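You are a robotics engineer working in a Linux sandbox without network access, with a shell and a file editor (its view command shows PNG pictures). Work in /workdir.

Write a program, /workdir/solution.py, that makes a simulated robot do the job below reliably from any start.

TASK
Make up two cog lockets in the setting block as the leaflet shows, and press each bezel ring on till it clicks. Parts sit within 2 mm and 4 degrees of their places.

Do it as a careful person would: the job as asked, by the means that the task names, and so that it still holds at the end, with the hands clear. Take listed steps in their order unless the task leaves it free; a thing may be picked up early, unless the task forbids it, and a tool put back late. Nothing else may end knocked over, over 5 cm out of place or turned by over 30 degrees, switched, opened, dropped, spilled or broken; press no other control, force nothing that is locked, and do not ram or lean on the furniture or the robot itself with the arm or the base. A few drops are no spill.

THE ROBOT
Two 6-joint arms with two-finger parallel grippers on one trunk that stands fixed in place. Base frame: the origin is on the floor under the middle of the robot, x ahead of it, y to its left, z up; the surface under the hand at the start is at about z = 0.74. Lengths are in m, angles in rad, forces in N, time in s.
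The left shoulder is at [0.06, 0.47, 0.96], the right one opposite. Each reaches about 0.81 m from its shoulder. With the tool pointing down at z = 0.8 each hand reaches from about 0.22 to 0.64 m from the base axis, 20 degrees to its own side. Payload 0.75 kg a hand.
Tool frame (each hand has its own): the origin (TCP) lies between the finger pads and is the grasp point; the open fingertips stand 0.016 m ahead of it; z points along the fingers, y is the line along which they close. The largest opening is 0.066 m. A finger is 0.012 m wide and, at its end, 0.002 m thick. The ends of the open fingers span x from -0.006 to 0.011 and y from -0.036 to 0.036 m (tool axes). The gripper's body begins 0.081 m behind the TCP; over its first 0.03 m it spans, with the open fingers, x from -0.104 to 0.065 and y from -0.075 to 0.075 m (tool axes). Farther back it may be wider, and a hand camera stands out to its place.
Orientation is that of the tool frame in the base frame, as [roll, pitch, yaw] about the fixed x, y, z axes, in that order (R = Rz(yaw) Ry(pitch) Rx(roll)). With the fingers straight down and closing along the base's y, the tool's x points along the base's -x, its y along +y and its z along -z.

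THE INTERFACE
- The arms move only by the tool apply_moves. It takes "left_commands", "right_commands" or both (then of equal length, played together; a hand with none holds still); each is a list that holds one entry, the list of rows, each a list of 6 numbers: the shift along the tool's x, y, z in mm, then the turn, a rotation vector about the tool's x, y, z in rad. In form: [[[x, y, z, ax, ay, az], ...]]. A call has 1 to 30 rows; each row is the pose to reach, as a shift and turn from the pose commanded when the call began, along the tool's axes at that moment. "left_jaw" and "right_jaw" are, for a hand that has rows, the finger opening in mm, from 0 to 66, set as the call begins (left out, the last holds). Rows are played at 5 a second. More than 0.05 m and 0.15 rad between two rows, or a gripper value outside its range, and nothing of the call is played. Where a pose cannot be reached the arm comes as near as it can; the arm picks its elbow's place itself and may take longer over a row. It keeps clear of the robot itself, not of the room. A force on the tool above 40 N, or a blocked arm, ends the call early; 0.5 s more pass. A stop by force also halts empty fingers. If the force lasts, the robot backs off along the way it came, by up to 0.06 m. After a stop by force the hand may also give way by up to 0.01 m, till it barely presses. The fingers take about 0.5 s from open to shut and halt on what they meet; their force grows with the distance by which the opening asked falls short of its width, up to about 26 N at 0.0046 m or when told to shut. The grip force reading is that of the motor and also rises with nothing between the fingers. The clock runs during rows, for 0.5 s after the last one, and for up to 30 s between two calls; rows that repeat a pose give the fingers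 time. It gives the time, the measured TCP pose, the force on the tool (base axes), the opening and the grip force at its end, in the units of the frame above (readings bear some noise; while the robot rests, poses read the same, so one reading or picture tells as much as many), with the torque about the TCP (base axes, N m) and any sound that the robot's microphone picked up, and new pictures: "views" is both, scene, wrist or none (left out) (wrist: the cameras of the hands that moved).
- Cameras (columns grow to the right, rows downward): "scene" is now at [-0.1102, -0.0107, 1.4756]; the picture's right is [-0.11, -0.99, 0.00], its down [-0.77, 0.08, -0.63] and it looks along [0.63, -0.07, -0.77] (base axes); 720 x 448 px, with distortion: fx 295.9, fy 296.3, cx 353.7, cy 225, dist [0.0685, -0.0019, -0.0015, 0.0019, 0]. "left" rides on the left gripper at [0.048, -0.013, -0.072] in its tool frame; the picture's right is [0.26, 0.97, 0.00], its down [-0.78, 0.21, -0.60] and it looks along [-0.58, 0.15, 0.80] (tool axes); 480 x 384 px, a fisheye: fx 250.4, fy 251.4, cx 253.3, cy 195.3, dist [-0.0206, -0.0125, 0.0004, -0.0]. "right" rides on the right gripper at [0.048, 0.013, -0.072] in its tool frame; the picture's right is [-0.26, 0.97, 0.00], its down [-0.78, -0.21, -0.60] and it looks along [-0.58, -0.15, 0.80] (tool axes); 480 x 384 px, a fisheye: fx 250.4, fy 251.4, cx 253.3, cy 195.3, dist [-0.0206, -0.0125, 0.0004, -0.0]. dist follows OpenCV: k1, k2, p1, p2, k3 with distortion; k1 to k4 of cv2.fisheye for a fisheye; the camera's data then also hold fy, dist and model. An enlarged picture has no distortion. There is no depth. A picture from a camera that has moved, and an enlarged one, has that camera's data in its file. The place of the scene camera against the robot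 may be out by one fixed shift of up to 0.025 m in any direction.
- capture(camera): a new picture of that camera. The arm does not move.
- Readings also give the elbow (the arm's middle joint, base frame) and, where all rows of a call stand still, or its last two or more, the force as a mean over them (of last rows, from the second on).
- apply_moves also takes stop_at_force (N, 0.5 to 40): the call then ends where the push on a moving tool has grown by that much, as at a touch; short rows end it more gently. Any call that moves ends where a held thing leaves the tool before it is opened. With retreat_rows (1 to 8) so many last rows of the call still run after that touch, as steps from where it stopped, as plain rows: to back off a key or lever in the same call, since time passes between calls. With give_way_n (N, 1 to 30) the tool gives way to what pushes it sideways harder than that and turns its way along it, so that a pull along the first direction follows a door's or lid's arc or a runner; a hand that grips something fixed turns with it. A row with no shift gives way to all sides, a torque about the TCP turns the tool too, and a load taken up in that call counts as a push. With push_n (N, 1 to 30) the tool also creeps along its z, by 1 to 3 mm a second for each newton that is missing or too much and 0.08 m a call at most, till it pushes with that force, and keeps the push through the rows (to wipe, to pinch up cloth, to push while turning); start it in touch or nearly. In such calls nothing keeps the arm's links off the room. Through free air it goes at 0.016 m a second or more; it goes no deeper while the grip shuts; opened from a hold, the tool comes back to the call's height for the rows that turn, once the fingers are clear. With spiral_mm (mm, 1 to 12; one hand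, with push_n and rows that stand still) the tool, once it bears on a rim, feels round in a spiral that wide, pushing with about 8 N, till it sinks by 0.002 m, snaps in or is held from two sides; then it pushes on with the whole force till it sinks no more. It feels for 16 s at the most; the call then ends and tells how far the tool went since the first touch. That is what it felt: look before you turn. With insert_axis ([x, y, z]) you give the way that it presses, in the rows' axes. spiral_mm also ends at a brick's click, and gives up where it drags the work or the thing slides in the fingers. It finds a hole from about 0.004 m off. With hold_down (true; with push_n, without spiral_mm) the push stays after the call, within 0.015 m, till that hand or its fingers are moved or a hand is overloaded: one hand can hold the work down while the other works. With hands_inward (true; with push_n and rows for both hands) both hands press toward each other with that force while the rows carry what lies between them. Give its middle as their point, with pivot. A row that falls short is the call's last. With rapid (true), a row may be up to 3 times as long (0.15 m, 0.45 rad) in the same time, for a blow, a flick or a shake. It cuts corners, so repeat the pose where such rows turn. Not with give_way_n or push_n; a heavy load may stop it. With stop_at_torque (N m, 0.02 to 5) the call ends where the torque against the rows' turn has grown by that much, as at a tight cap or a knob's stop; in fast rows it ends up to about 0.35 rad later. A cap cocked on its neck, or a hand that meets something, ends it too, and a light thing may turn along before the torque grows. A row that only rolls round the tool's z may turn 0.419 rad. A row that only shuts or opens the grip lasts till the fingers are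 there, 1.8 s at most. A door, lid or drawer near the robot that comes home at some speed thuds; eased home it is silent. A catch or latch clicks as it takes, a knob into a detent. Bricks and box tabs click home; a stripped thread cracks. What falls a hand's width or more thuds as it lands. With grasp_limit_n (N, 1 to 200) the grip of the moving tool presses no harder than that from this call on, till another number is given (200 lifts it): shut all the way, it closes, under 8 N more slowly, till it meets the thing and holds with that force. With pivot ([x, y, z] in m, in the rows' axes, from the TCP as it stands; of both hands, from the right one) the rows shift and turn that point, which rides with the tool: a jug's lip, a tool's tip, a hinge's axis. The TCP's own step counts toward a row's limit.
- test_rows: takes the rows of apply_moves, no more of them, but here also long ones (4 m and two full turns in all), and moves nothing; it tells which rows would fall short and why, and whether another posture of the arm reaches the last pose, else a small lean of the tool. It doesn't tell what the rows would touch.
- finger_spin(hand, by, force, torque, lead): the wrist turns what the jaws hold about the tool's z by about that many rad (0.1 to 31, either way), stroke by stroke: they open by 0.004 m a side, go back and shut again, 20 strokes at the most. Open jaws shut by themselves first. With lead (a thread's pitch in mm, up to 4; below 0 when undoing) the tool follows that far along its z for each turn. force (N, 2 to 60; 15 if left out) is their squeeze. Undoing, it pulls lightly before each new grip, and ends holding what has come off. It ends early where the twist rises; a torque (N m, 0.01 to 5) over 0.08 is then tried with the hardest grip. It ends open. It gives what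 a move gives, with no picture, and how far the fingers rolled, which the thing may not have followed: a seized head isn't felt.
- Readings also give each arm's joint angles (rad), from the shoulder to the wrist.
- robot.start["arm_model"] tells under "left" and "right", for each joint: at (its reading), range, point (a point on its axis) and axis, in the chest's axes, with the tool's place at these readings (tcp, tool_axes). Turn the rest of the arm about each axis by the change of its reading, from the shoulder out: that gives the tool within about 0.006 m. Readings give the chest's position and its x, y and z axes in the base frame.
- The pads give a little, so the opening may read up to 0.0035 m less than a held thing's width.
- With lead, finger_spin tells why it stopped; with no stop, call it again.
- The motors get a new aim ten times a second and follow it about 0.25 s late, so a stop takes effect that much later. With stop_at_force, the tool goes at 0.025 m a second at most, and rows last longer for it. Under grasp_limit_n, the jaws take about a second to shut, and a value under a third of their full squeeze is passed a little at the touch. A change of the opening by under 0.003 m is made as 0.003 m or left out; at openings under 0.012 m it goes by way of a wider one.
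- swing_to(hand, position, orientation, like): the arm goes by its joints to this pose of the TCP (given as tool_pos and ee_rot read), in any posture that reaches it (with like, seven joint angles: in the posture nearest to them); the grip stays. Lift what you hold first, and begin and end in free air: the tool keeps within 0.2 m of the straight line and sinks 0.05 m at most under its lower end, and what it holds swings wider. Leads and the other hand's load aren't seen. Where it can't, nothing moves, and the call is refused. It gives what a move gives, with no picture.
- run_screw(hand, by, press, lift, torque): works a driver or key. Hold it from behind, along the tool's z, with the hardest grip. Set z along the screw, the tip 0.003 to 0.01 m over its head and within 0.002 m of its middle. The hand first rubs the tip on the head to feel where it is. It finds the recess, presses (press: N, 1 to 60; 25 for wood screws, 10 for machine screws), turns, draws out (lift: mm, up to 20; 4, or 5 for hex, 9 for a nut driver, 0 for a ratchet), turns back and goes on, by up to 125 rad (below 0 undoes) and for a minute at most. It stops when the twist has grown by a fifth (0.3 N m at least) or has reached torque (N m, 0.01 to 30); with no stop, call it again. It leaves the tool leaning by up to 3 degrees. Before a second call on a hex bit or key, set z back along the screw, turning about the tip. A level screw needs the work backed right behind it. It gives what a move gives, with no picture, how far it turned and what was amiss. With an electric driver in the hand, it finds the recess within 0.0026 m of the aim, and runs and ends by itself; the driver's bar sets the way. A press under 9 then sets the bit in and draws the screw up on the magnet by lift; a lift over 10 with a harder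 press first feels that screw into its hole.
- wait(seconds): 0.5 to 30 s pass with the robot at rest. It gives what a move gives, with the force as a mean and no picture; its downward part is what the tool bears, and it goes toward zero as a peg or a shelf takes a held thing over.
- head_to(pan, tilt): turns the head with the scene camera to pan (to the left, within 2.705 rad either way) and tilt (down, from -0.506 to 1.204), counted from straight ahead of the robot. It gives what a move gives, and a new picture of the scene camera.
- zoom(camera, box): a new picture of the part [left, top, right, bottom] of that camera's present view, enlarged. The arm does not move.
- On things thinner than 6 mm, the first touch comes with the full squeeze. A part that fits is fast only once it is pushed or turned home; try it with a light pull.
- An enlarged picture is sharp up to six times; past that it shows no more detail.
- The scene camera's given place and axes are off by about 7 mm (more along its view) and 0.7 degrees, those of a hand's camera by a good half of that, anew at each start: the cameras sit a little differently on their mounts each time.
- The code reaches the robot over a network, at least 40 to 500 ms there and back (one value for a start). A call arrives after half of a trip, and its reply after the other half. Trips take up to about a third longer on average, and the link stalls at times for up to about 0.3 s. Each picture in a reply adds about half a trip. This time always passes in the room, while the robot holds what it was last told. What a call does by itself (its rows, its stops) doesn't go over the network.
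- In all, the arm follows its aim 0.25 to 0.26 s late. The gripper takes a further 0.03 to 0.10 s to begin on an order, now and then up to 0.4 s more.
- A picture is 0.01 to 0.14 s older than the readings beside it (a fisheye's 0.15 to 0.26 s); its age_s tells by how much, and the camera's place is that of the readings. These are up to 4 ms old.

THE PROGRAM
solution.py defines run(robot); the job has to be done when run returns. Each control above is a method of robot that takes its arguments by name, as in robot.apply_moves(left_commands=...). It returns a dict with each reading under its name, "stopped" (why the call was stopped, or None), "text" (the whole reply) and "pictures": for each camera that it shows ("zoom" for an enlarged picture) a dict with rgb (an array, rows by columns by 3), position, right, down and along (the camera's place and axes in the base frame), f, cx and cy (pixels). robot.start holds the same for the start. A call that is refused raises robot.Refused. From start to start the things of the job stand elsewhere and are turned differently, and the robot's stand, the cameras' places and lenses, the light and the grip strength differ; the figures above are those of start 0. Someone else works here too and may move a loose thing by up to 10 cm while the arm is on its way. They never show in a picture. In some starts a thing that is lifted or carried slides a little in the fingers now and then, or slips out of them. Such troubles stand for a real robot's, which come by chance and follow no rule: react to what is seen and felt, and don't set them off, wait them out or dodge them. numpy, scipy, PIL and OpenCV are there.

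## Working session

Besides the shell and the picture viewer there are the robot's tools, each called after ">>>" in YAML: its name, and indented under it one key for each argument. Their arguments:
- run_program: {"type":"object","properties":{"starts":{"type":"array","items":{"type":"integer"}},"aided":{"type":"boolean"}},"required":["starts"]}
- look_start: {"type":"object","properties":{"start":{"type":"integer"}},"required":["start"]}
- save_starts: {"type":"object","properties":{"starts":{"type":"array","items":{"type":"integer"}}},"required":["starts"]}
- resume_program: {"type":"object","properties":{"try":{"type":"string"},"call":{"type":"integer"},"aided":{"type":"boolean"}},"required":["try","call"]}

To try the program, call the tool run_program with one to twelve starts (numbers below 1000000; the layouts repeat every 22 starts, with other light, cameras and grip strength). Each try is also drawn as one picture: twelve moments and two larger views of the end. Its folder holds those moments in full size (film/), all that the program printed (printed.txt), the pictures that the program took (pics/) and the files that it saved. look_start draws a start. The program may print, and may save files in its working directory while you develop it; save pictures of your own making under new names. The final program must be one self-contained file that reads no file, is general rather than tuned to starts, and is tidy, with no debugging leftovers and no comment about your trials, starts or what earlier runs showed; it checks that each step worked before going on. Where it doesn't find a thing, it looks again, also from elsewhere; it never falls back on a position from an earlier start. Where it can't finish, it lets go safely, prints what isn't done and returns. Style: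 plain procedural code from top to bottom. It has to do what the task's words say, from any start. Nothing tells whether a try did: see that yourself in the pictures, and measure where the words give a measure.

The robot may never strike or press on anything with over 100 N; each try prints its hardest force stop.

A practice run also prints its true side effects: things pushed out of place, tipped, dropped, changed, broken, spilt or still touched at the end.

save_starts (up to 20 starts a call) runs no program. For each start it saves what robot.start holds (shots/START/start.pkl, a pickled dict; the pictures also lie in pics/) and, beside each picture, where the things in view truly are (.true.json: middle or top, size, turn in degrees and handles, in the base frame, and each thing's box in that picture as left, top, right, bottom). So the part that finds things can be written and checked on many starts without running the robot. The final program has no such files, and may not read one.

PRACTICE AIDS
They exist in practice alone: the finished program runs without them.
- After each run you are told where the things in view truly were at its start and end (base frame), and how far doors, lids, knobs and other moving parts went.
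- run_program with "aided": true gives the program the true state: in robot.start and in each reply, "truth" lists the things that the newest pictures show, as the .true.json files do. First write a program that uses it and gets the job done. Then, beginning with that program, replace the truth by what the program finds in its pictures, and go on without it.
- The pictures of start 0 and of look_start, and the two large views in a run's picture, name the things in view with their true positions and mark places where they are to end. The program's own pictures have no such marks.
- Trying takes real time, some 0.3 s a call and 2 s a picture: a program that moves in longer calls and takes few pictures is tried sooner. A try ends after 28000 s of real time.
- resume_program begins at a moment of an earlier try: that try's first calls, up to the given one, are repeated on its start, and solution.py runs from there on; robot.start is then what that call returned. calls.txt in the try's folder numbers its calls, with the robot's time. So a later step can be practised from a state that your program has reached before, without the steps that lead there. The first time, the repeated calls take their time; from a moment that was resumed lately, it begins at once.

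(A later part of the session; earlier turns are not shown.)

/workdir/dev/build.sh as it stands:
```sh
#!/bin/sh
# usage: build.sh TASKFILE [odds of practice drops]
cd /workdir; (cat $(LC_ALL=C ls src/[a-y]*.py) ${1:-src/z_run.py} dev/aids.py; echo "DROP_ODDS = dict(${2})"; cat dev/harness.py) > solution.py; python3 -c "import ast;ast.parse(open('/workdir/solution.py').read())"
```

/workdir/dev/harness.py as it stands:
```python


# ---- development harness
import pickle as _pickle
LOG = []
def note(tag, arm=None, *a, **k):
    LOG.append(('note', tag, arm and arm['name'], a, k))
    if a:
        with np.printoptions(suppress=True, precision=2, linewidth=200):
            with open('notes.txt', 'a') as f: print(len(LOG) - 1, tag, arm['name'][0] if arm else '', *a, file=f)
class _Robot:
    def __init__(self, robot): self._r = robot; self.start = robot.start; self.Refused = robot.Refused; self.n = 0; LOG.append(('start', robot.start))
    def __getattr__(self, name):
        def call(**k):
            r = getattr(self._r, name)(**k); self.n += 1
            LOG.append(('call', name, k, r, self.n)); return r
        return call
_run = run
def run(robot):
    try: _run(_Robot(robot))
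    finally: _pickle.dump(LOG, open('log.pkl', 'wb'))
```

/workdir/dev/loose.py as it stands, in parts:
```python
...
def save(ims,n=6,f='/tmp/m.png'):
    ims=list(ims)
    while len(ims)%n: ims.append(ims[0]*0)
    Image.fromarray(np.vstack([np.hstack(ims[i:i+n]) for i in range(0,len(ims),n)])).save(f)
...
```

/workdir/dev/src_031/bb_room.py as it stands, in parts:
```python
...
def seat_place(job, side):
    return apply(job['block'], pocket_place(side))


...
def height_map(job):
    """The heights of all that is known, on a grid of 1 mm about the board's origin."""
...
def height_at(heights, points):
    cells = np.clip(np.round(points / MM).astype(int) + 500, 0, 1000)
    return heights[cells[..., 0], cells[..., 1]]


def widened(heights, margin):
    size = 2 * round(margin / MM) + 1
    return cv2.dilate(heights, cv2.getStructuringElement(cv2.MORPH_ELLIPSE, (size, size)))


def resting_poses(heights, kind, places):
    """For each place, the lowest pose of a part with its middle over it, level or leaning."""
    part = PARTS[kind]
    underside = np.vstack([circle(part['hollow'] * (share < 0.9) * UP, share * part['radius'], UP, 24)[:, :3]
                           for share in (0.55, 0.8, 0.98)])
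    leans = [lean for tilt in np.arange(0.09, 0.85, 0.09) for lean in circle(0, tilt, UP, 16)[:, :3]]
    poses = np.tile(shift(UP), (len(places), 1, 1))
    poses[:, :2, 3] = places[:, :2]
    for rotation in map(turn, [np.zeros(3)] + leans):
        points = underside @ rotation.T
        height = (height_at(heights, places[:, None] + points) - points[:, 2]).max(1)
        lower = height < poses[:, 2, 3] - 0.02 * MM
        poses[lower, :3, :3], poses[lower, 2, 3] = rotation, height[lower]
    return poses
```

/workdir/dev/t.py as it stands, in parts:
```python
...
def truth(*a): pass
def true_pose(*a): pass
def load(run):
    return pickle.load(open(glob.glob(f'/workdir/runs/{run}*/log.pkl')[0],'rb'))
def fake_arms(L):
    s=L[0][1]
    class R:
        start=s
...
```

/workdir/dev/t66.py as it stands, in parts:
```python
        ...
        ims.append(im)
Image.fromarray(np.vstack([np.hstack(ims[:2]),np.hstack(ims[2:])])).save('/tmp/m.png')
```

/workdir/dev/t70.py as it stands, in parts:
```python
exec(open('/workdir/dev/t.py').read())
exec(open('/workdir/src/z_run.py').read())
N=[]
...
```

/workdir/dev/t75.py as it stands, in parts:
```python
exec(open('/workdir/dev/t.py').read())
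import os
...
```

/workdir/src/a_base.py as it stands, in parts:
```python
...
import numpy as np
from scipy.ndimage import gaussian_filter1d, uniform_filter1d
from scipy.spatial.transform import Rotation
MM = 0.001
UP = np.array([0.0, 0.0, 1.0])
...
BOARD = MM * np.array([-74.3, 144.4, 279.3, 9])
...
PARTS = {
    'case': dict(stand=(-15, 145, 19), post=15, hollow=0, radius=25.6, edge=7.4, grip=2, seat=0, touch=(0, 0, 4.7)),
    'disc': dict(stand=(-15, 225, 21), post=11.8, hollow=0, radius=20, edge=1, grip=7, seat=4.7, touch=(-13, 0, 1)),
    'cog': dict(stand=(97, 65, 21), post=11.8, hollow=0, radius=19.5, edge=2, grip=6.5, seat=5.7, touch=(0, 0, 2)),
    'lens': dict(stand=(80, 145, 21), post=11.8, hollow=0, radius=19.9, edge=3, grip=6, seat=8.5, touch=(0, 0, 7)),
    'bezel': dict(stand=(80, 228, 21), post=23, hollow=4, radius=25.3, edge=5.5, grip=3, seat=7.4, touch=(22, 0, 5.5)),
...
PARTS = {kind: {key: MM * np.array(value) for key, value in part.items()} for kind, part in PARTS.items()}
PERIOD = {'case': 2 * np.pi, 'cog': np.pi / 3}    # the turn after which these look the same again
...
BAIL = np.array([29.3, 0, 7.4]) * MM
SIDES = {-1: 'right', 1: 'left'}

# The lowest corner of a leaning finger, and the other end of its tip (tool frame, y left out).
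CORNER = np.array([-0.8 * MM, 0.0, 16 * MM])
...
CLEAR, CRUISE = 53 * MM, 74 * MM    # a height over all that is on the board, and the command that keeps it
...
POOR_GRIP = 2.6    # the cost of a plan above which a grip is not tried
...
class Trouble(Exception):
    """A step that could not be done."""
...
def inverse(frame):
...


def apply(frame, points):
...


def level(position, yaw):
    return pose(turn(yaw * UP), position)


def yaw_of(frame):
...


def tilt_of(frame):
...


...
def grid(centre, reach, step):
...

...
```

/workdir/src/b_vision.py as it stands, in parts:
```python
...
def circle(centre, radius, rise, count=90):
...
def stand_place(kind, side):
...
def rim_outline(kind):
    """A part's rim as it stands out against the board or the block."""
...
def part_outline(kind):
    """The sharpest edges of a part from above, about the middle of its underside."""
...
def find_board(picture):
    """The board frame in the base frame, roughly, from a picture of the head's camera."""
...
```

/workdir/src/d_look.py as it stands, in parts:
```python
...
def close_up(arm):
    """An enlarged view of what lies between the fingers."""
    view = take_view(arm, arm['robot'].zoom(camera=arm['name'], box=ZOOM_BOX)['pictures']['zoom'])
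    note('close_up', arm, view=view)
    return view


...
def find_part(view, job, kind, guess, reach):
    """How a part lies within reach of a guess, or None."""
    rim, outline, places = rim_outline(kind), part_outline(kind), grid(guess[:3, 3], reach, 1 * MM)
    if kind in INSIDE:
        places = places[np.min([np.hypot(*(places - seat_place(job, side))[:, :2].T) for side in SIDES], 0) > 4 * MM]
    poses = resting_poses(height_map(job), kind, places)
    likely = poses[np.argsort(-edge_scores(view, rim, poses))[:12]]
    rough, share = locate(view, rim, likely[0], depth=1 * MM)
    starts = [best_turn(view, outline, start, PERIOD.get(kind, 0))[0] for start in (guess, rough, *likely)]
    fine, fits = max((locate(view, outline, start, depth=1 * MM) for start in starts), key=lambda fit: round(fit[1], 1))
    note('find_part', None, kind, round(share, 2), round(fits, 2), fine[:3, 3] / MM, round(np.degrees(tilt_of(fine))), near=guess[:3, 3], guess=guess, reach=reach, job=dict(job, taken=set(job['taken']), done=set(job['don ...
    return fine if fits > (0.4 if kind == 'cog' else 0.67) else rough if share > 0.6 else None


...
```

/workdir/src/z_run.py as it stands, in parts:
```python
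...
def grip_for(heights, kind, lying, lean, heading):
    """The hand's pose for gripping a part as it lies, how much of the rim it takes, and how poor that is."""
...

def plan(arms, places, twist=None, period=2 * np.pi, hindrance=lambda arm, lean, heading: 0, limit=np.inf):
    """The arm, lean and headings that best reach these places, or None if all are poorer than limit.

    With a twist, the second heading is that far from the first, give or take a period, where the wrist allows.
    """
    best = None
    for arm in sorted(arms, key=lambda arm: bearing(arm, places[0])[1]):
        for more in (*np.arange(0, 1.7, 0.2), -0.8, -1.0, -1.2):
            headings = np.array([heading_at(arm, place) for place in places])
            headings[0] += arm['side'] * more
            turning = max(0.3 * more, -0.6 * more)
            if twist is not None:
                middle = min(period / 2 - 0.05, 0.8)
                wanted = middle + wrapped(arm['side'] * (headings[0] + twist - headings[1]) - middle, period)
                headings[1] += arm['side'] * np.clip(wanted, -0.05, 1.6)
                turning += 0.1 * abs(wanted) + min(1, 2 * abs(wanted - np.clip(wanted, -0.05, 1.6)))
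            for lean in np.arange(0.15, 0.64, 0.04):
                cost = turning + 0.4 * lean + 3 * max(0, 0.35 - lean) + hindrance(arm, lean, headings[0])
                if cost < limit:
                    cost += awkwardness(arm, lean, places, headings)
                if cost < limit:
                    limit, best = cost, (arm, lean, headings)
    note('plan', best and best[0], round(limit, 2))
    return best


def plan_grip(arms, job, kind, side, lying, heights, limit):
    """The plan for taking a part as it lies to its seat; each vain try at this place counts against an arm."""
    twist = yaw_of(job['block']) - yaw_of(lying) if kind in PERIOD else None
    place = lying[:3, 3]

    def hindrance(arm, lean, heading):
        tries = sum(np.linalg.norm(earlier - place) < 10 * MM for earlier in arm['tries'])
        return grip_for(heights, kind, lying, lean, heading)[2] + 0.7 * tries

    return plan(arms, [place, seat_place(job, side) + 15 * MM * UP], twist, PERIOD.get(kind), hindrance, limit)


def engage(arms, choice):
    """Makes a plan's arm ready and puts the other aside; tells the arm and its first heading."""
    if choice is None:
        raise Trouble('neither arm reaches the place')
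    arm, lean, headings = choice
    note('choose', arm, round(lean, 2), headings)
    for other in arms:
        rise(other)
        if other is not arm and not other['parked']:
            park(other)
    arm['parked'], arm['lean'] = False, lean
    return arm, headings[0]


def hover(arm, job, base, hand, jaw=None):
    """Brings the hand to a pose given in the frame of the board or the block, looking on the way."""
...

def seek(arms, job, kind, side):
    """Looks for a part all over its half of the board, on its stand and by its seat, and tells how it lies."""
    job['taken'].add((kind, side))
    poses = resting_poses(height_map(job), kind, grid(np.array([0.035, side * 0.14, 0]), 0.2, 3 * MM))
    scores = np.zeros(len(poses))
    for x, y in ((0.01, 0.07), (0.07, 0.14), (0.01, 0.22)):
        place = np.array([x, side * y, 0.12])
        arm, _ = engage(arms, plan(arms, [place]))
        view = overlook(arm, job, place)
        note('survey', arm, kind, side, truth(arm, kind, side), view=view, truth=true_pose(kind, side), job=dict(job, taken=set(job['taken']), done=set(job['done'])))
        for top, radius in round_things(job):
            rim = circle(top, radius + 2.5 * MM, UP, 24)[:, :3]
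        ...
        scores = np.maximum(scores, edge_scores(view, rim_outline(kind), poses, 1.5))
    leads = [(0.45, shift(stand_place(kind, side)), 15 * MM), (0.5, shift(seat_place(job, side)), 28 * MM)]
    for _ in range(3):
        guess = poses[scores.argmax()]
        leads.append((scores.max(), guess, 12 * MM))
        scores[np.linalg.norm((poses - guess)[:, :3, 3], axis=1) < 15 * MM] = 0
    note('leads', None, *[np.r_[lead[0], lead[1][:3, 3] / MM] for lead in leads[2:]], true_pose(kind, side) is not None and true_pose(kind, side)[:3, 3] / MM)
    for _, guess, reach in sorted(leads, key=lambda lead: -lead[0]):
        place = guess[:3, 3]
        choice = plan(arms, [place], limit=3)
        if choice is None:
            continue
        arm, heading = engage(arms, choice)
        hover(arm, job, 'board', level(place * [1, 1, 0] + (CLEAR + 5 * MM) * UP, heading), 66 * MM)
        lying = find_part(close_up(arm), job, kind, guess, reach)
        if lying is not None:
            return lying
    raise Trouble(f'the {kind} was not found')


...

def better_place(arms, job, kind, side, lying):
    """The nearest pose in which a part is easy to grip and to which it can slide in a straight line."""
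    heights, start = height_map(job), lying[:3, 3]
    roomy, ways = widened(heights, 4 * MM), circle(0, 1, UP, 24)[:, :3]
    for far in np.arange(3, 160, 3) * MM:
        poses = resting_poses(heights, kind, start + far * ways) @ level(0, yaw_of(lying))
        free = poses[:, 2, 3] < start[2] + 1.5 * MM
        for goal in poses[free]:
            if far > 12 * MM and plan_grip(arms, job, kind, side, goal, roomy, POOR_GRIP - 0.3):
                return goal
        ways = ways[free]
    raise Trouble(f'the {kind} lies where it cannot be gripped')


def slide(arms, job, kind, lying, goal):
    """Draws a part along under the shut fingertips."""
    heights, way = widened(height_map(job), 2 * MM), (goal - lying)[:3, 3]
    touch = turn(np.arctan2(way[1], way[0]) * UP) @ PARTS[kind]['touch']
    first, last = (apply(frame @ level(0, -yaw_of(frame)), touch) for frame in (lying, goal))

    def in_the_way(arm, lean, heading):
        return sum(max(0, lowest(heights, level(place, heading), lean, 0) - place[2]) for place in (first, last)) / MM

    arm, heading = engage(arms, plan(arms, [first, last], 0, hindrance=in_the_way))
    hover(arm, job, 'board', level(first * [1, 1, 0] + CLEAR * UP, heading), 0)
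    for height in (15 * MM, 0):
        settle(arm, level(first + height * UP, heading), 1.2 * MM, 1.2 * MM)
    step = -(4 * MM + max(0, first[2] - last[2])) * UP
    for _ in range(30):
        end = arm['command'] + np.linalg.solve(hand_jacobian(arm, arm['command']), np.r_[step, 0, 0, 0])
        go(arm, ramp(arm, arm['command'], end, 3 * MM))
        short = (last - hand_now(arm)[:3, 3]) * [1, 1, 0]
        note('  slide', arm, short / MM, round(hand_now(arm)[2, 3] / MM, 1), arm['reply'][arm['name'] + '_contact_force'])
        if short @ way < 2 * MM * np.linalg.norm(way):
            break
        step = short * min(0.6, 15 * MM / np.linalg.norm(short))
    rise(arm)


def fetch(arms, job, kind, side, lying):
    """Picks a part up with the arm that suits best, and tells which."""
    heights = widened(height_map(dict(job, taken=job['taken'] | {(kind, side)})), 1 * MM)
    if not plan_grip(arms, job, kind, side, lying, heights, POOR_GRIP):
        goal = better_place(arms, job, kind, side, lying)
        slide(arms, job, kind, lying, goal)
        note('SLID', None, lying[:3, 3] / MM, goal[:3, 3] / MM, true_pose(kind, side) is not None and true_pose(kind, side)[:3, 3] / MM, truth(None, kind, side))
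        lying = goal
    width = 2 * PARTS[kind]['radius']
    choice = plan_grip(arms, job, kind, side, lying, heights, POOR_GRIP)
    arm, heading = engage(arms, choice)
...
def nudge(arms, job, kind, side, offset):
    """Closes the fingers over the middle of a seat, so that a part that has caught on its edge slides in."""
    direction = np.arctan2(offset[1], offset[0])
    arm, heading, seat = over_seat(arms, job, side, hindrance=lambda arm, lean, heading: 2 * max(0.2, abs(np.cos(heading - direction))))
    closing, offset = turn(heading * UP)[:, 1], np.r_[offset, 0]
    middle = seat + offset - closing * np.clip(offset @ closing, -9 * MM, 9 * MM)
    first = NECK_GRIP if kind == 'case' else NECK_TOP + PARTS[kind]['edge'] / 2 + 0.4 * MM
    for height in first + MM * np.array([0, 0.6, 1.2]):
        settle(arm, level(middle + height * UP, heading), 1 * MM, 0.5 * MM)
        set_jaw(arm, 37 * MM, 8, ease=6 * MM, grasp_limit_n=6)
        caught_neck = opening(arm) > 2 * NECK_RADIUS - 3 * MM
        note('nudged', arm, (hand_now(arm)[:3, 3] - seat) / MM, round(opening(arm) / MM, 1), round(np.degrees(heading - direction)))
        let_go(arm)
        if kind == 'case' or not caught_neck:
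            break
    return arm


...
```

```bash
cd /workdir && cp -r src dev/src_035 && python3 - <<'E'
def edit(p):
    global s,path
    path=p; s=open(p).read()
def rep(a,b):
    global s
    assert s.count(a)==1,(a,s.count(a))
    s=s.replace(a,b); open(path,'w').write(s)
def between(a,b): return s[s.index(a):s.index(b)]
edit('src/a_base.py')
rep("from scipy.ndimage import gaussian_filter1d, uniform_filter1d","from scipy.ndimage import distance_transform_edt, gaussian_filter1d, uniform_filter1d")
rep("seat=5.7, touch=(0, 0, 2))","seat=5.7, touch=(14, 0, 2))")
rep("seat=8.5, touch=(0, 0, 7))","seat=8.5, touch=(11, 0, 5.5))")
edit('src/bb_room.py')
rep('''        poses[lower, :3, :3], poses[lower, 2, 3] = rotation, height[lower]
    return poses
''','''        poses[lower, :3, :3], poses[lower, 2, 3] = rotation, height[lower]
    return poses


def possible_poses(job, kind, places):
    """The poses in which a part may lie at these places, on the parts that wait on their stands or under them."""
    over = resting_poses(height_map(job), kind, places)
    under = resting_poses(height_map(dict(job, taken=ALL_PARTS)), kind, places)
    return np.vstack([over, under[under[:, 2, 3] < over[:, 2, 3] - 1 * MM]])


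def tucked_under(job, kind, lying):
    """Whether a part reaches under one that waits on its stand, and would lift that off."""
    edge = apply(lying, np.vstack([rim_outline(kind), part_outline(kind)])[:, :3])
    for other, side in ALL_PARTS - job['taken']:
        x, y, z = (edge - stand_place(other, side)).T
        if np.any((np.hypot(x, y) < PARTS[other]['radius']) & (z < 0)):
            return True
    return False


def way_out(heights, kind, lying):
    """Places along the roomiest way from a part to a little beyond the board's near edge."""
    radius, x = PARTS[kind]['radius'], MM * (np.indices(heights.shape)[0] - 500)
    floor = max(BOARD[3], lying[2, 3] - radius * np.sin(tilt_of(lying)))
    room = MM * distance_transform_edt(heights < floor + 4 * MM) - radius
    toll = 1 + np.maximum(0, 5 - room / (2 * MM)) ** 2 + 50 * (heights == 0) * (x > BOARD[0])
    cost = np.where(x < BOARD[0] - 10 * MM, 0, 1e9)
    for _ in range(150):
        cost = np.minimum(cost, toll - widened(-cost, 3 * MM))
    places = [lying[:3, 3]]
    while height_at(cost, places[-1]) > 0 and len(places) < 150:
        steps = circle(0, -3 * MM, UP, 24)[:, :3]
        places.append(places[-1] + steps[height_at(cost, places[-1] + 2 * steps).argmin()])
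    return np.array(places)
''')
edit('src/a_base.py')
rep("SIDES = {-1: 'right', 1: 'left'}\n","SIDES = {-1: 'right', 1: 'left'}\nALL_PARTS = {(kind, side) for kind in PARTS for side in SIDES}\n")
edit('src/d_look.py')
rep("    poses = resting_poses(height_map(job), kind, places)\n    likely","    poses = possible_poses(job, kind, places)\n    likely")
edit('src/z_run.py')
rep("hindrance=lambda arm, lean, heading: 0,","hindrance=lambda lean, heading: 0,")
rep('''    With a twist, the second heading is that far from the first, give or take a period, where the wrist allows.
''','''    With a twist, the second heading is that far from the first, give or take a period, where the wrist allows.
    Each earlier try at the first place counts against an arm.
''')
rep('''        for more in (*np.arange(0, 1.7, 0.2), -0.8, -1.0, -1.2):
''','''        tries = sum(np.hypot(*(earlier - places[0])[:2]) < 10 * MM for earlier in arm['tries'])
        for more in (*np.arange(0, 1.7, 0.2), -0.8, -1.0, -1.2):
''')
rep("cost = turning + 0.4 * lean + 3 * max(0, 0.35 - lean) + hindrance(arm, lean, headings[0])","cost = 0.7 * tries + turning + 0.4 * lean + 3 * max(0, 0.35 - lean) + hindrance(lean, headings[0])")
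rep(between("def plan_grip(","def engage("),'''def plan_grip(arms, job, kind, side, lying, heights, limit):
    """The plan for taking a part as it lies to its seat, or None."""
    if tucked_under(job, kind, lying):
        return None
    twist = yaw_of(job['block']) - yaw_of(lying) if kind in PERIOD else None
    return plan(arms, [lying[:3, 3], seat_place(job, side) + 15 * MM * UP], twist, PERIOD.get(kind),
                lambda lean, heading: grip_for(heights, kind, lying, lean, heading)[2], limit)


''')
rep("def in_the_way(arm, lean, heading):","def in_the_way(lean, heading):")
rep("hindrance=lambda arm, lean, heading: 2 *","hindrance=lambda lean, heading: 2 *")
rep('''def seek(arms, job, kind, side):
''','''def look_for(arms, job, kind, guess, reach):
    """How a part lies within reach of a guess, as seen from just over it, or None."""
    place = guess[:3, 3] * [1, 1, 0] + (CLEAR + 5 * MM) * UP
    choice = plan(arms, [place], limit=6)
    if choice is None:
        return None
    arm, heading = engage(arms, choice)
    hover(arm, job, 'board', level(place, heading), 66 * MM)
    return find_part(close_up(arm), job, kind, guess, reach)


def seek(arms, job, kind, side):
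''')
rep("poses = resting_poses(height_map(job), kind, grid(np.array([0.035, side * 0.14, 0]), 0.2, 3 * MM))","poses = possible_poses(job, kind, grid(np.array([0.035, side * 0.14, 0]), 0.2, 3 * MM))")
rep(between("        place = guess[:3, 3]\n        choice = plan(arms, [place], limit=3)","        if lying is not None:\n            return lying"),"        lying = look_for(arms, job, kind, guess, reach)\n")
rep(between("def better_place(","def slide("),'''def next_place(arms, job, kind, side, lying):
    """Where to slide a part to: the first place on its way out that is easy to grip at, or the first bend."""
    heights = height_map(job)
    way, roomy, goal = way_out(heights, kind, lying), widened(heights, 4 * MM), None
    for count, place in enumerate(resting_poses(heights, kind, way[1:]), 2):
        if np.linalg.norm(np.linspace(way[0], way[count - 1], count) - way[:count], axis=1).max() > 6 * MM:
            break
        goal = place @ level(0, yaw_of(lying))
        downhill = goal[2, 3] < max(lying[2, 3], BOARD[3]) + 0.5 * MM
        if count > 5 and downhill and plan_grip(arms, job, kind, side, goal, roomy, POOR_GRIP - 0.8):
            break
    if goal is None:
        raise Trouble(f'the {kind} lies where it cannot be gripped')
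    return goal


''')
rep('''    hover(arm, job, 'board', level(first * [1, 1, 0] + CLEAR * UP, heading), 0)
''','''    arm['tries'].append(first)
    hover(arm, job, 'board', level(first * [1, 1, 0] + CLEAR * UP, heading), 0)
''')
rep(between('''    heights = widened(height_map(dict(job, taken=job['taken'] | {(kind, side)})), 1 * MM)''',"    arm, heading = engage(arms, choice)\n    arm['tries']"),'''    without = dict(job, taken=job['taken'] | {(kind, side)})
    heights, width = widened(height_map(without), 1 * MM), 2 * PARTS[kind]['radius']
    for _ in range(6):
        choice = plan_grip(arms, without, kind, side, lying, heights, POOR_GRIP)
        if choice:
            break
        goal = next_place(arms, without, kind, side, lying)
        job['taken'].add((kind, side))
        slide(arms, job, kind, lying, goal)
        note('SLID', None, lying[:3, 3] / MM, goal[:3, 3] / MM, true_pose(kind, side) is not None and true_pose(kind, side)[:3, 3] / MM, truth(None, kind, side))
        lying = look_for(arms, job, kind, goal, 20 * MM)
        if lying is None:
            raise Trouble(f'the {kind} did not slide as it should')
''')
E
cat > dev/t71.py <<'E'
exec(open('/workdir/dev/t.py').read())
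exec(open('/workdir/src/z_run.py').read())
N=[]
def note(tag,arm=None,*a,**k):
    if tag=='plan': N.append(a[0])
np.set_printoptions(precision=0)
L=load(sys.argv[1]); A=fake_arms(L); arms=list(A.values())
B=inverse(find_board(L[0][1]['pictures']['scene']))
for a in arms: a.update(board=B,to_board=B)
order=[(k,s) for k in PARTS for s in SIDES]; ims=[]
for kind,side,x,y in [('disc',1,9,117),('disc',-1,17,-110),('disc',1,45,146),('disc',1,66,20),('disc',-1,25,-215),('lens',1,122,94),('lens',1,83,95),('case',1,36,132),('case',-1,-8,-100),('cog',1,49,50),('cog',1,125,60),('disc',1,-8,100)]:
    n=order.index((kind,side)); job = dict(board=np.eye(4), block=np.eye(4), taken=set(order[:n+1]), done=set(order[:n]), necks={side: np.zeros(3) for side in SIDES})
    H=height_map(job); heights=widened(H,MM); P=possible_poses(job,kind,np.array([[x,y,0]])*MM); lying=P[P[:,2,3].argmin()]
    im=cv2.cvtColor(np.uint8(H/0.045*255),cv2.COLOR_GRAY2RGB); t=time.time()
    for p in way_out(H,kind,lying): cv2.circle(im,(int(p[1]/MM+500),int(p[0]/MM+500)),1,(255,255,0),-1)
    s=f'{kind} {side} {lying[:3,3]/MM} tilt {np.degrees(tilt_of(lying)):.0f} [{time.time()-t:.1f}s]'
    for _ in range(6):
        cv2.circle(im,(int(lying[1,3]/MM+500),int(lying[0,3]/MM+500)),int(PARTS[kind]['radius']/MM),(255,0,0),1)
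        c=plan_grip(arms,job,kind,side,lying,heights,POOR_GRIP)
        if c: s+=f" grip {c[0]['name']} {c[1]:.2f} cost {N[-1]} bite {grip_for(heights,kind,lying,c[1],c[2][0])[1]/MM:.1f}"; break
        try: lying=next_place(arms,job,kind,side,lying)
        except Trouble: s+=' NONE'; break
        s+=f' -> {lying[:3,3]/MM}'
    print(s,'%.0fs'%(time.time()-t),flush=True); ims.append(im[670:380:-1,790:210:-1])
from PIL import Image
Image.fromarray(np.vstack([np.hstack(ims[i:i+3]) for i in range(0,12,3)])).save('/tmp/m.png')
E
timeout 570 python3 dev/t71.py 029_start69
```

```text
disc 1 [  9. 117.   9.] tilt 0 [1.0s] -> [ 28. 132.   9.] -> [ 23. 169.   9.] -> [ -2. 187.   9.] -> [-83. 187.   6.] grip left 0.63 cost -0.0 bite 6.1 9s
disc -1 [  17. -110.    9.] tilt 0 [1.0s] -> [  27. -158.    9.] -> [  -3. -187.    9.] -> [ -87. -187.    5.] grip right 0.35 cost -0.24 bite 4.5 8s
disc 1 [ 45. 146.   9.] tilt 0 [1.0s] -> [ 23. 171.   9.] -> [  0. 186.   9.] -> [-84. 186.   6.] grip left 0.63 cost 0.01 bite 6.0 8s
disc 1 [66. 20.  9.] tilt 0 [1.1s] -> [124.  22.   9.] -> [143.  54.   9.] -> [137. 229.   9.] -> [114. 273.   9.] -> [-59. 278.   9.] grip left 0.47 cost 0.34 bite 6.5 17s
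disc -1 [  25. -215.    9.] tilt 0 [1.1s] -> [  15. -254.    9.] -> [ -23. -266.    9.] -> [ -80. -266.    7.] grip right 0.35 cost -0.32 bite 4.8 9s
lens 1 [122.  94.   9.] tilt 0 [1.2s] -> [ 94. 105.   9.] grip left 0.63 cost 1.55 bite 1.8 18s
lens 1 [83. 95.  9.] tilt 0 [1.3s] -> [ 70. 105.   9.] grip right 0.59 cost 1.76 bite 1.8 10s
case 1 [ 36. 132.   9.] tilt 0 [1.1s] -> [ 30. 162.   9.] grip left 0.59 cost -0.27 bite 6.0 6s
case -1 [  -8. -100.   23.] tilt 31 [1.2s] -> [ -44. -116.    9.] grip right 0.35 cost -0.41 bite 5.1 3s
cog 1 [49. 50. 22.] tilt 41 [1.3s] -> [96. 25.  9.] grip right 0.51 cost 2.53 bite 0.8 4s
cog 1 [125.  60.  16.] tilt 21 [1.3s] -> [139.  80.   9.] -> [133. 250.   9.] -> [101. 279.   9.] -> [-61. 279.   9.] grip left 0.55 cost 0.62 bite 6.7 23s
disc 1 [ -8. 100.  21.] tilt 36 [1.2s] grip left 0.63 cost 0.13 bite 8.0 1s
```

View /tmp/m.png

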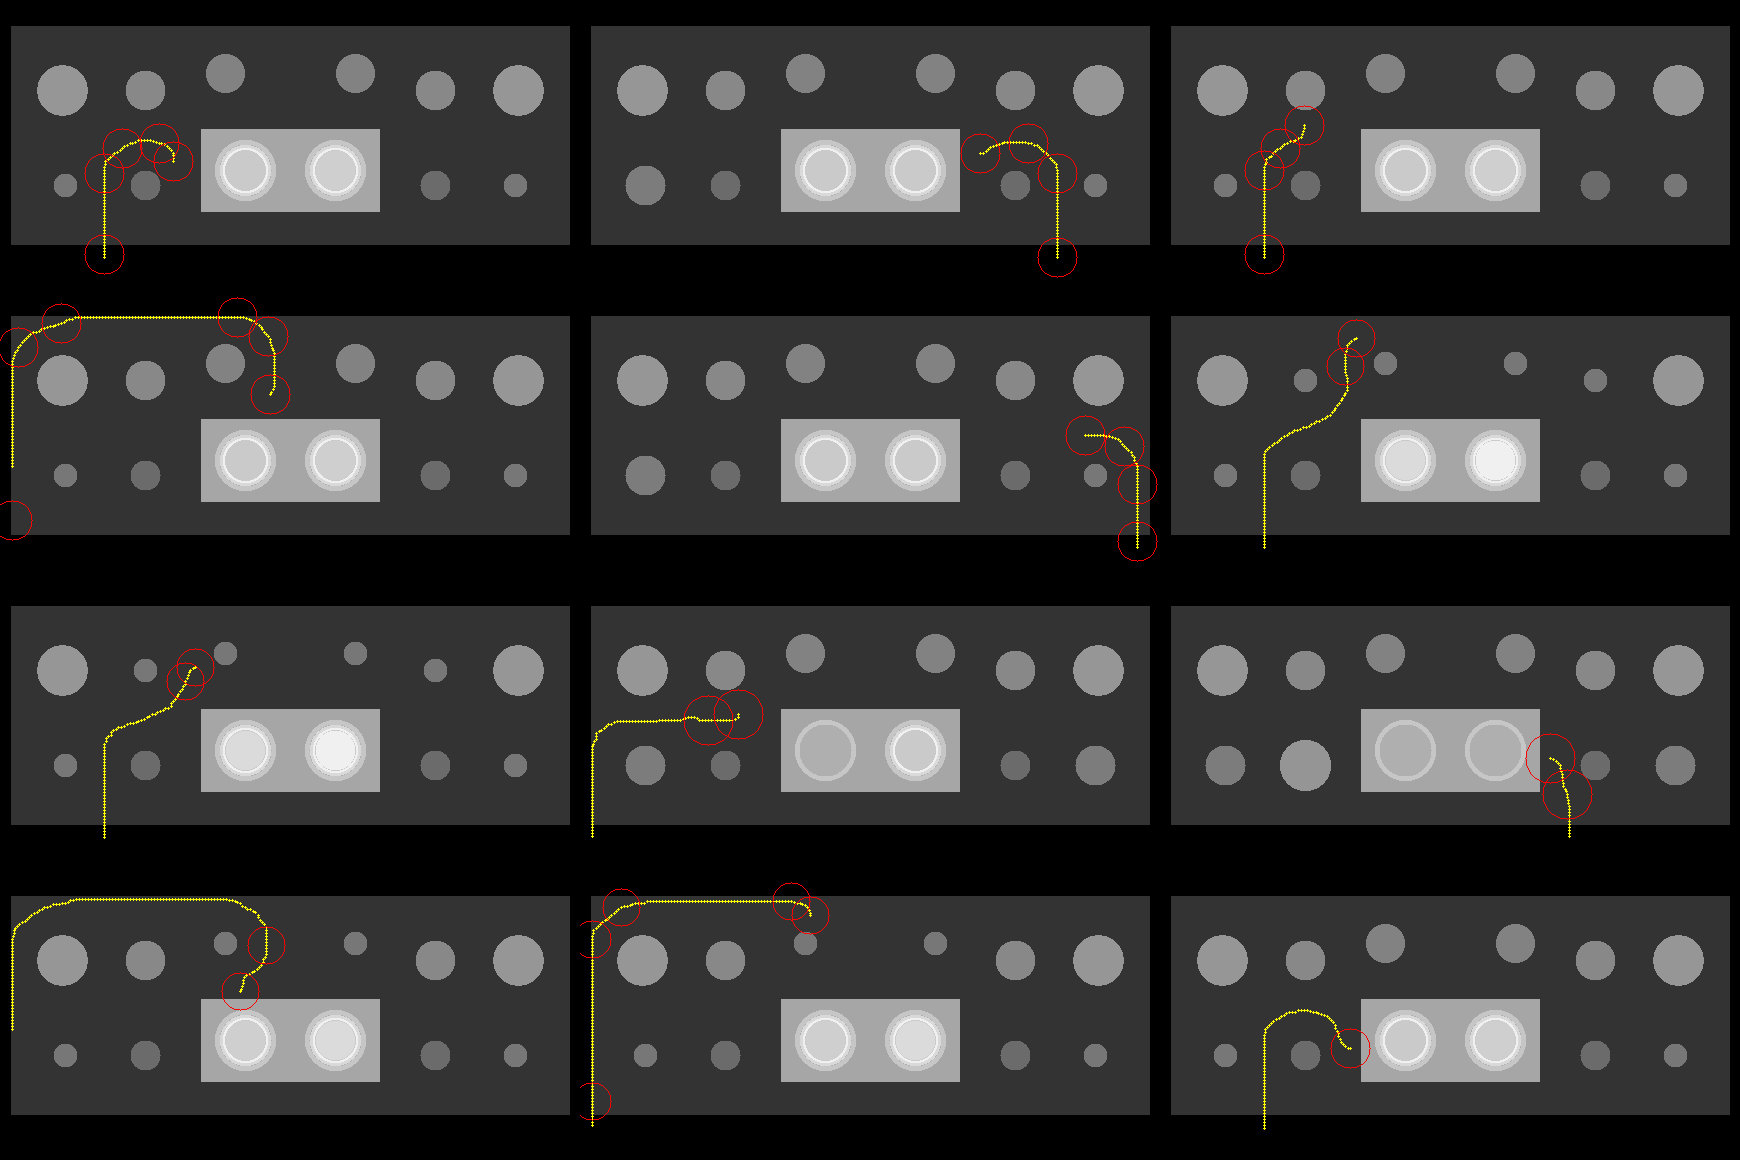

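```bash
cd /workdir && cat > dev/ed.py <<'E'
def edit(p):
    global s,path
    path='/workdir/src/'+p; s=open(path).read()
def rep(a,b):
    global s
    assert s.count(a)==1,(a,s.count(a))
    s=s.replace(a,b); open(path,'w').write(s)
def between(a,b): return s[s.index(a):s.index(b,s.index(a))]
E
python3 - <<'E'
exec(open('/workdir/dev/ed.py').read())
edit('bb_room.py')
rep("radius, x = PARTS[kind]['radius'], MM * (np.indices(heights.shape)[0] - 500)","radius, (x, y) = PARTS[kind]['radius'], MM * (np.indices(heights.shape) - 500)")
rep("    toll = 1 + np.maximum(0, 5 - room / (2 * MM)) ** 2 + 50 * (heights == 0) * (x > BOARD[0])\n","    remote = np.maximum(x - 80 * MM, np.abs(y) - 255 * MM)\n    toll = 1 + np.maximum(0, 4 - room / (2 * MM)) ** 2 + np.maximum(0, remote / MM)\n")
edit('z_run.py')
rep("axis=1).max() > 6 * MM:","axis=1).max() > 5 * MM:")
E
timeout 570 python3 dev/t71.py 029_start69
```

```text
disc 1 [  9. 117.   9.] tilt 0 [1.1s] -> [ 26. 135.   9.] -> [ 20. 175.   9.] -> [ -5. 186.   9.] -> [-83. 186.   6.] grip left 0.63 cost -0.0 bite 6.1 9s
disc -1 [  17. -110.    9.] tilt 0 [1.0s] -> [  26. -156.    9.] -> [   2. -185.    9.] -> [ -85. -186.    6.] grip right 0.35 cost -0.22 bite 4.3 8s
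disc 1 [ 45. 146.   9.] tilt 0 [1.1s] -> [ 33. 155.   9.] -> [  1. 187.   9.] -> [-83. 187.   6.] grip left 0.63 cost -0.0 bite 6.1 8s
disc 1 [66. 20.  9.] tilt 0 [1.1s] -> [64. 93.  9.] -> [ 33. 136.   9.] -> [  9. 183.   9.] -> [-83. 187.   6.] grip left 0.63 cost -0.0 bite 6.1 11s
disc -1 [  25. -215.    9.] tilt 0 [1.1s] -> [   4. -188.    9.] -> [ -86. -187.    5.] grip right 0.35 cost -0.19 bite 4.6 6s
lens 1 [122.  94.   9.] tilt 0 [1.1s] -> [ 79. 103.   9.] grip left 0.63 cost 2.19 bite 1.8 21s
lens 1 [83. 95.  9.] tilt 0 [1.4s] -> [ 70. 103.   9.] grip right 0.59 cost 1.75 bite 1.8 8s
case 1 [ 36. 132.   9.] tilt 0 [1.2s] -> [ 29. 162.   9.] grip left 0.59 cost -0.27 bite 6.0 6s
case -1 [  -8. -100.   23.] tilt 31 [1.1s] -> [ -30. -111.   22.] grip right 0.19 cost 1.13 bite 3.2 3s
cog 1 [49. 50. 22.] tilt 41 [1.1s] -> [64. 66.  9.] -> [ 62. 103.   9.] -> [ 34. 132.   9.] grip left 0.63 cost 2.53 bite 0.8 8s
cog 1 [125.  60.  16.] tilt 21 [1.1s] -> [104.  30.   9.] -> [73. 33.  9.] -> [64. 76.  9.] -> [ 64. 101.   9.] -> [ 34. 133.   9.] grip left 0.63 cost 2.52 bite 0.8 14s
disc 1 [ -8. 100.  21.] tilt 36 [1.0s] grip left 0.63 cost 0.13 bite 8.0 1s
```

```bash
cd /workdir && sh dev/build.sh src/z_run.py "case=[0.15,0,0,0.85],disc=[0.8,0,0,0.2],cog=[0.5,0,0,0.5],lens=[0.6,0,0,0.4],bezel=[0.1,0,0,0.9]"
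```

```text
(no output)
```

>>> run_program:
  starts: [96,97,98,99]
  aided: true

```text
start 96: the program ran to its end; ended at 2069 s after 1095 calls; force stops 0; side effects: none; picture: runs/036_start96/film.png
truly, at the start (base frame, m): locket case middle [0.471, 0.095, 0.765], turned -90.0 degrees; finished brass disc middle [0.467, 0.175, 0.761], turned -90.0 degrees; copper cog middle [0.579, 0.015, 0.762], turned -90.0 degrees; domed lens middle [0.562, 0.095, 0.765], turned -90.0 degrees; locket case middle [0.471, -0.195, 0.765], turned -90.0 degrees; finished brass disc middle [0.467, -0.275, 0.761], turned -90.0 degrees; copper cog middle [0.579, -0.115, 0.762], turned -90.0 degrees; domed lens middle [0.562, -0.195, 0.765], turned -90.0 degrees; bezel ring middle [0.562, 0.178, 0.764], turned -90.0 degrees; bezel ring middle [0.562, -0.278, 0.764], turned -90.0 degrees; teal mailer left wall top middle [0.282, -0.715, 0.741], turned to -0.0 degrees (shut 90.0, open 0.0); teal mailer left outer wall middle [0.282, -0.745, 0.741], turned to -0.0 degrees (shut 90.0, open 0.0); teal mailer left back ear middle [0.359, -0.753, 0.741], turned to 0.0 degrees (shut 90.0, open 0.0); teal mailer left inner wall middle [0.282, -0.686, 0.741], turned to -0.0 degrees (shut 90.0, open 0.0); pendant box middle [0.372, -0.66, 0.749], turned -86.0 degrees; teal mailer left front ear middle [0.205, -0.753, 0.741], turned to -0.0 degrees (shut 90.0, open 0.0)
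truly, at the end (base frame, m): locket case middle [0.482, -0.002, 0.777], turned -85.0 degrees; finished brass disc middle [0.478, -0.002, 0.776], turned 136.0 degrees; copper cog middle [0.479, -0.002, 0.778], turned -89.0 degrees; domed lens middle [0.478, -0.002, 0.783], turned -104.0 degrees; locket case middle [0.485, -0.092, 0.777], turned -87.0 degrees; finished brass disc middle [0.481, -0.092, 0.776], turned -58.0 degrees; copper cog middle [0.481, -0.093, 0.778], turned -146.0 degrees; domed lens middle [0.481, -0.092, 0.783], turned -125.0 degrees; bezel ring middle [0.478, -0.002, 0.781], turned -123.0 degrees; bezel ring middle [0.481, -0.092, 0.781], turned -70.0 degrees; wax tin middle [0.462, -0.66, 0.748], turned -90.0 degrees; pendant box middle [0.372, -0.66, 0.749], turned -86.0 degrees; teal mailer left lid wing middle [0.437, -0.764, 0.741], turned to 0.0 degrees (shut 90.0, open 0.0); setting block middle [0.48, -0.047, 0.762], turned -87.0 degrees; blue job board middle [0.518, -0.05, 0.752], turned -90.0 degrees
truly, parts that move: teal mailer left wall top turns from 90 (shut) to 0 (open) degrees: -0 at the start, -0 to -0 on the way, -0 at the end; teal mailer left outer wall turns from 90 (shut) to 0 (open) degrees: -0 at the start, -0 to -0 on the way, -0 at the end; teal mailer left back ear turns from 90 (shut) to 0 (open) degrees: 0 at the start, 0 to 0 on the way, 0 at the end; teal mailer left inner wall turns from 90 (shut) to 0 (open) degrees: -0 at the start, -0 to -0 on the way, -0 at the end; teal mailer left front ear turns from 90 (shut) to 0 (open) degrees: -0 at the start, -0 to -0 on the way, -0 at the end; teal mailer left lid wing turns from 90 (shut) to 0 (open) degrees: 0 at the start, 0 to 0 on the way, 0 at the end
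The right disc: dropped for practice.
The left disc: dropped for practice.
The right cog: dropped for practice.
The left cog: dropped for practice.
The right lens: dropped for practice.
The right lens: the right arm was stopped: stopped in row 4 (right hand): the held thing left the tool; the commanded pose is now the measured one.
The right locket is made up.
The left locket is made up.

start 97: the program ran to its end; ended at 1281 s after 682 calls; force stops 0; side effects: none; picture: runs/036_start97/film.png
truly, at the start (base frame, m): locket case middle [0.471, 0.045, 0.765], turned -90.0 degrees; finished brass disc middle [0.467, 0.125, 0.761], turned -90.0 degrees; copper cog middle [0.579, -0.035, 0.762], turned -90.0 degrees; domed lens middle [0.562, 0.045, 0.765], turned -90.0 degrees; locket case middle [0.471, -0.245, 0.765], turned -90.0 degrees; finished brass disc middle [0.467, -0.325, 0.761], turned -90.0 degrees; copper cog middle [0.579, -0.165, 0.762], turned -90.0 degrees; domed lens middle [0.562, -0.245, 0.765], turned -90.0 degrees; bezel ring middle [0.562, 0.128, 0.764], turned -90.0 degrees; bezel ring middle [0.562, -0.328, 0.764], turned -90.0 degrees; setting block middle [0.482, -0.1, 0.762], turned -90.0 degrees; blue job board middle [0.517, -0.1, 0.752], turned -90.0 degrees
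truly, at the end (base frame, m): locket case middle [0.486, -0.055, 0.777], turned -90.0 degrees; finished brass disc middle [0.482, -0.055, 0.776], turned -103.0 degrees; copper cog middle [0.482, -0.055, 0.778], turned -90.0 degrees; domed lens middle [0.482, -0.055, 0.783], turned -101.0 degrees; locket case middle [0.486, -0.145, 0.777], turned -88.0 degrees; finished brass disc middle [0.482, -0.144, 0.776], turned 33.0 degrees; copper cog middle [0.482, -0.144, 0.778], turned -92.0 degrees; domed lens middle [0.482, -0.144, 0.783], turned -73.0 degrees; bezel ring middle [0.482, -0.055, 0.781], turned -111.0 degrees; bezel ring middle [0.482, -0.145, 0.781], turned -71.0 degrees; wax tin middle [0.462, -0.71, 0.748], turned -90.0 degrees; pendant box middle [0.372, -0.71, 0.749], turned -86.0 degrees; setting block middle [0.482, -0.1, 0.762], turned -90.0 degrees; blue job board middle [0.517, -0.1, 0.752], turned -90.0 degrees; teal mailer left inner wall middle [0.282, -0.736, 0.741], turned to -0.0 degrees (shut 90.0, open 0.0); teal mailer left lid wing middle [0.437, -0.814, 0.741], turned to 0.0 degrees (shut 90.0, open 0.0)
truly, parts that move: teal mailer left inner wall turns from 90 (shut) to 0 (open) degrees: -0 at the start, -0 to -0 on the way, -0 at the end; teal mailer left wall top turns from 90 (shut) to 0 (open) degrees: -0 at the start, -0 to -0 on the way, -0 at the end; teal mailer left lid wing turns from 90 (shut) to 0 (open) degrees: 0 at the start, 0 to 0 on the way, 0 at the end
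The right disc: dropped for practice.
The right disc: the right arm was stopped: stopped in row 3 (right hand): the held thing left the tool; the commanded pose is now the measured one.
The right cog: dropped for practice.
The right lens: dropped for practice.
The right bezel: the right arm was stopped: stopped in row 1 (right hand): the held thing left the tool; the commanded pose is now the measured one.
The right locket is made up.
The left locket is made up.

start 98: the program ran to its end; ended at 1444 s after 717 calls; force stops 0; side effects: none; picture: runs/036_start98/film.png
truly, at the start (base frame, m): locket case middle [0.471, 0.045, 0.765], turned -90.0 degrees; finished brass disc middle [0.467, 0.125, 0.761], turned -90.0 degrees; copper cog middle [0.579, -0.035, 0.762], turned -90.0 degrees; domed lens middle [0.562, 0.045, 0.765], turned -90.0 degrees; locket case middle [0.471, -0.245, 0.765], turned -90.0 degrees; finished brass disc middle [0.467, -0.325, 0.761], turned -90.0 degrees; copper cog middle [0.579, -0.165, 0.762], turned -90.0 degrees; bezel ring middle [0.562, 0.128, 0.764], turned -90.0 degrees; bezel ring middle [0.562, -0.328, 0.764], turned -90.0 degrees; setting block middle [0.482, -0.1, 0.762], turned -90.0 degrees; blue job board middle [0.517, -0.1, 0.752], turned -90.0 degrees
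truly, at the end (base frame, m): locket case middle [0.463, -0.06, 0.777], turned -81.0 degrees; finished brass disc middle [0.458, -0.061, 0.776], turned -137.0 degrees; copper cog middle [0.458, -0.061, 0.778], turned -80.0 degrees; domed lens middle [0.458, -0.061, 0.783], turned -100.0 degrees; locket case middle [0.479, -0.148, 0.777], turned -80.0 degrees; finished brass disc middle [0.475, -0.149, 0.776], turned -28.0 degrees; copper cog middle [0.475, -0.149, 0.778], turned -79.0 degrees; domed lens middle [0.475, -0.149, 0.783], turned -75.0 degrees; bezel ring middle [0.459, -0.06, 0.781], turned -107.0 degrees; bezel ring middle [0.475, -0.149, 0.781], turned -70.0 degrees; wax tin middle [0.462, -0.71, 0.748], turned -90.0 degrees; pendant box middle [0.372, -0.71, 0.749], turned -86.0 degrees; setting block middle [0.467, -0.104, 0.762], turned -80.0 degrees; blue job board middle [0.517, -0.1, 0.752], turned -90.0 degrees; locket leaflet middle [0.761, -0.144, 0.873], turned -94.0 degrees; teal mailer left inner wall middle [0.282, -0.736, 0.741], turned to -0.0 degrees (shut 90.0, open 0.0)
truly, parts that move: teal mailer left inner wall turns from 90 (shut) to 0 (open) degrees: -0 at the start, -0 to -0 on the way, -0 at the end; teal mailer left wall top turns from 90 (shut) to 0 (open) degrees: -0 at the start, -0 to -0 on the way, -0 at the end
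The right disc: dropped for practice.
The left disc: dropped for practice.
The left cog: dropped for practice.
The left cog: the right arm was stopped: out of reach.
The left lens: dropped for practice.
The right locket is made up.
The left locket is made up.

start 99: the program ran to its end; ended at 2152 s after 960 calls; force stops 0; side effects: none; picture: runs/036_start99/film.png
truly, at the start (base frame, m): locket case middle [0.471, 0.095, 0.765], turned -90.0 degrees; finished brass disc middle [0.467, 0.175, 0.761], turned -90.0 degrees; copper cog middle [0.579, 0.015, 0.762], turned -90.0 degrees; domed lens middle [0.562, 0.095, 0.765], turned -90.0 degrees; locket case middle [0.471, -0.195, 0.765], turned -90.0 degrees; finished brass disc middle [0.467, -0.275, 0.761], turned -90.0 degrees; copper cog middle [0.579, -0.115, 0.762], turned -90.0 degrees; domed lens middle [0.562, -0.195, 0.765], turned -90.0 degrees; bezel ring middle [0.562, 0.178, 0.764], turned -90.0 degrees; bezel ring middle [0.562, -0.278, 0.764], turned -90.0 degrees; setting block middle [0.482, -0.05, 0.762], turned -90.0 degrees; blue job board middle [0.517, -0.05, 0.752], turned -90.0 degrees
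truly, at the end (base frame, m): locket case middle [0.487, -0.006, 0.777], turned -90.0 degrees; finished brass disc middle [0.483, -0.006, 0.776], turned 87.0 degrees; copper cog middle [0.484, -0.007, 0.778], turned -90.0 degrees; domed lens middle [0.483, -0.006, 0.783], turned -103.0 degrees; locket case middle [0.486, -0.096, 0.777], turned -86.0 degrees; finished brass disc middle [0.482, -0.096, 0.776], turned -39.0 degrees; copper cog middle [0.481, -0.096, 0.778], turned -93.0 degrees; domed lens middle [0.482, -0.096, 0.783], turned -43.0 degrees; bezel ring middle [0.483, -0.006, 0.781], turned -109.0 degrees; bezel ring middle [0.482, -0.096, 0.781], turned -71.0 degrees; wax tin middle [0.462, -0.66, 0.748], turned -90.0 degrees; pendant box middle [0.372, -0.66, 0.749], turned -86.0 degrees; teal mailer left lid wing middle [0.437, -0.764, 0.741], turned to 0.0 degrees (shut 90.0, open 0.0); teal mailer left back ear middle [0.359, -0.753, 0.741], turned to 0.0 degrees (shut 90.0, open 0.0); setting block middle [0.482, -0.051, 0.762], turned -90.0 degrees; blue job board middle [0.517, -0.05, 0.752], turned -90.0 degrees
truly, parts that move: teal mailer left inner wall turns from 90 (shut) to 0 (open) degrees: -0 at the start, -0 to -0 on the way, -0 at the end; teal mailer left wall top turns from 90 (shut) to 0 (open) degrees: -0 at the start, -0 to -0 on the way, -0 at the end; teal mailer left lid wing turns from 90 (shut) to 0 (open) degrees: 0 at the start, 0 to 0 on the way, 0 at the end; teal mailer left back ear turns from 90 (shut) to 0 (open) degrees: 0 at the start, 0 to 0 on the way, 0 at the end
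The right case: dropped for practice.
The right case: the right arm was stopped: stopped in row 16 (right hand): the held thing left the tool; the commanded pose is now the measured one.
The right disc: dropped for practice.
The right disc: the right arm was stopped: stopped in row 5 (right hand): the held thing left the tool; the commanded pose is now the measured one.
The left disc: dropped for practice.
The right cog: dropped for practice.
The right lens: dropped for practice.
The right locket is made up.
The left locket is made up.
```

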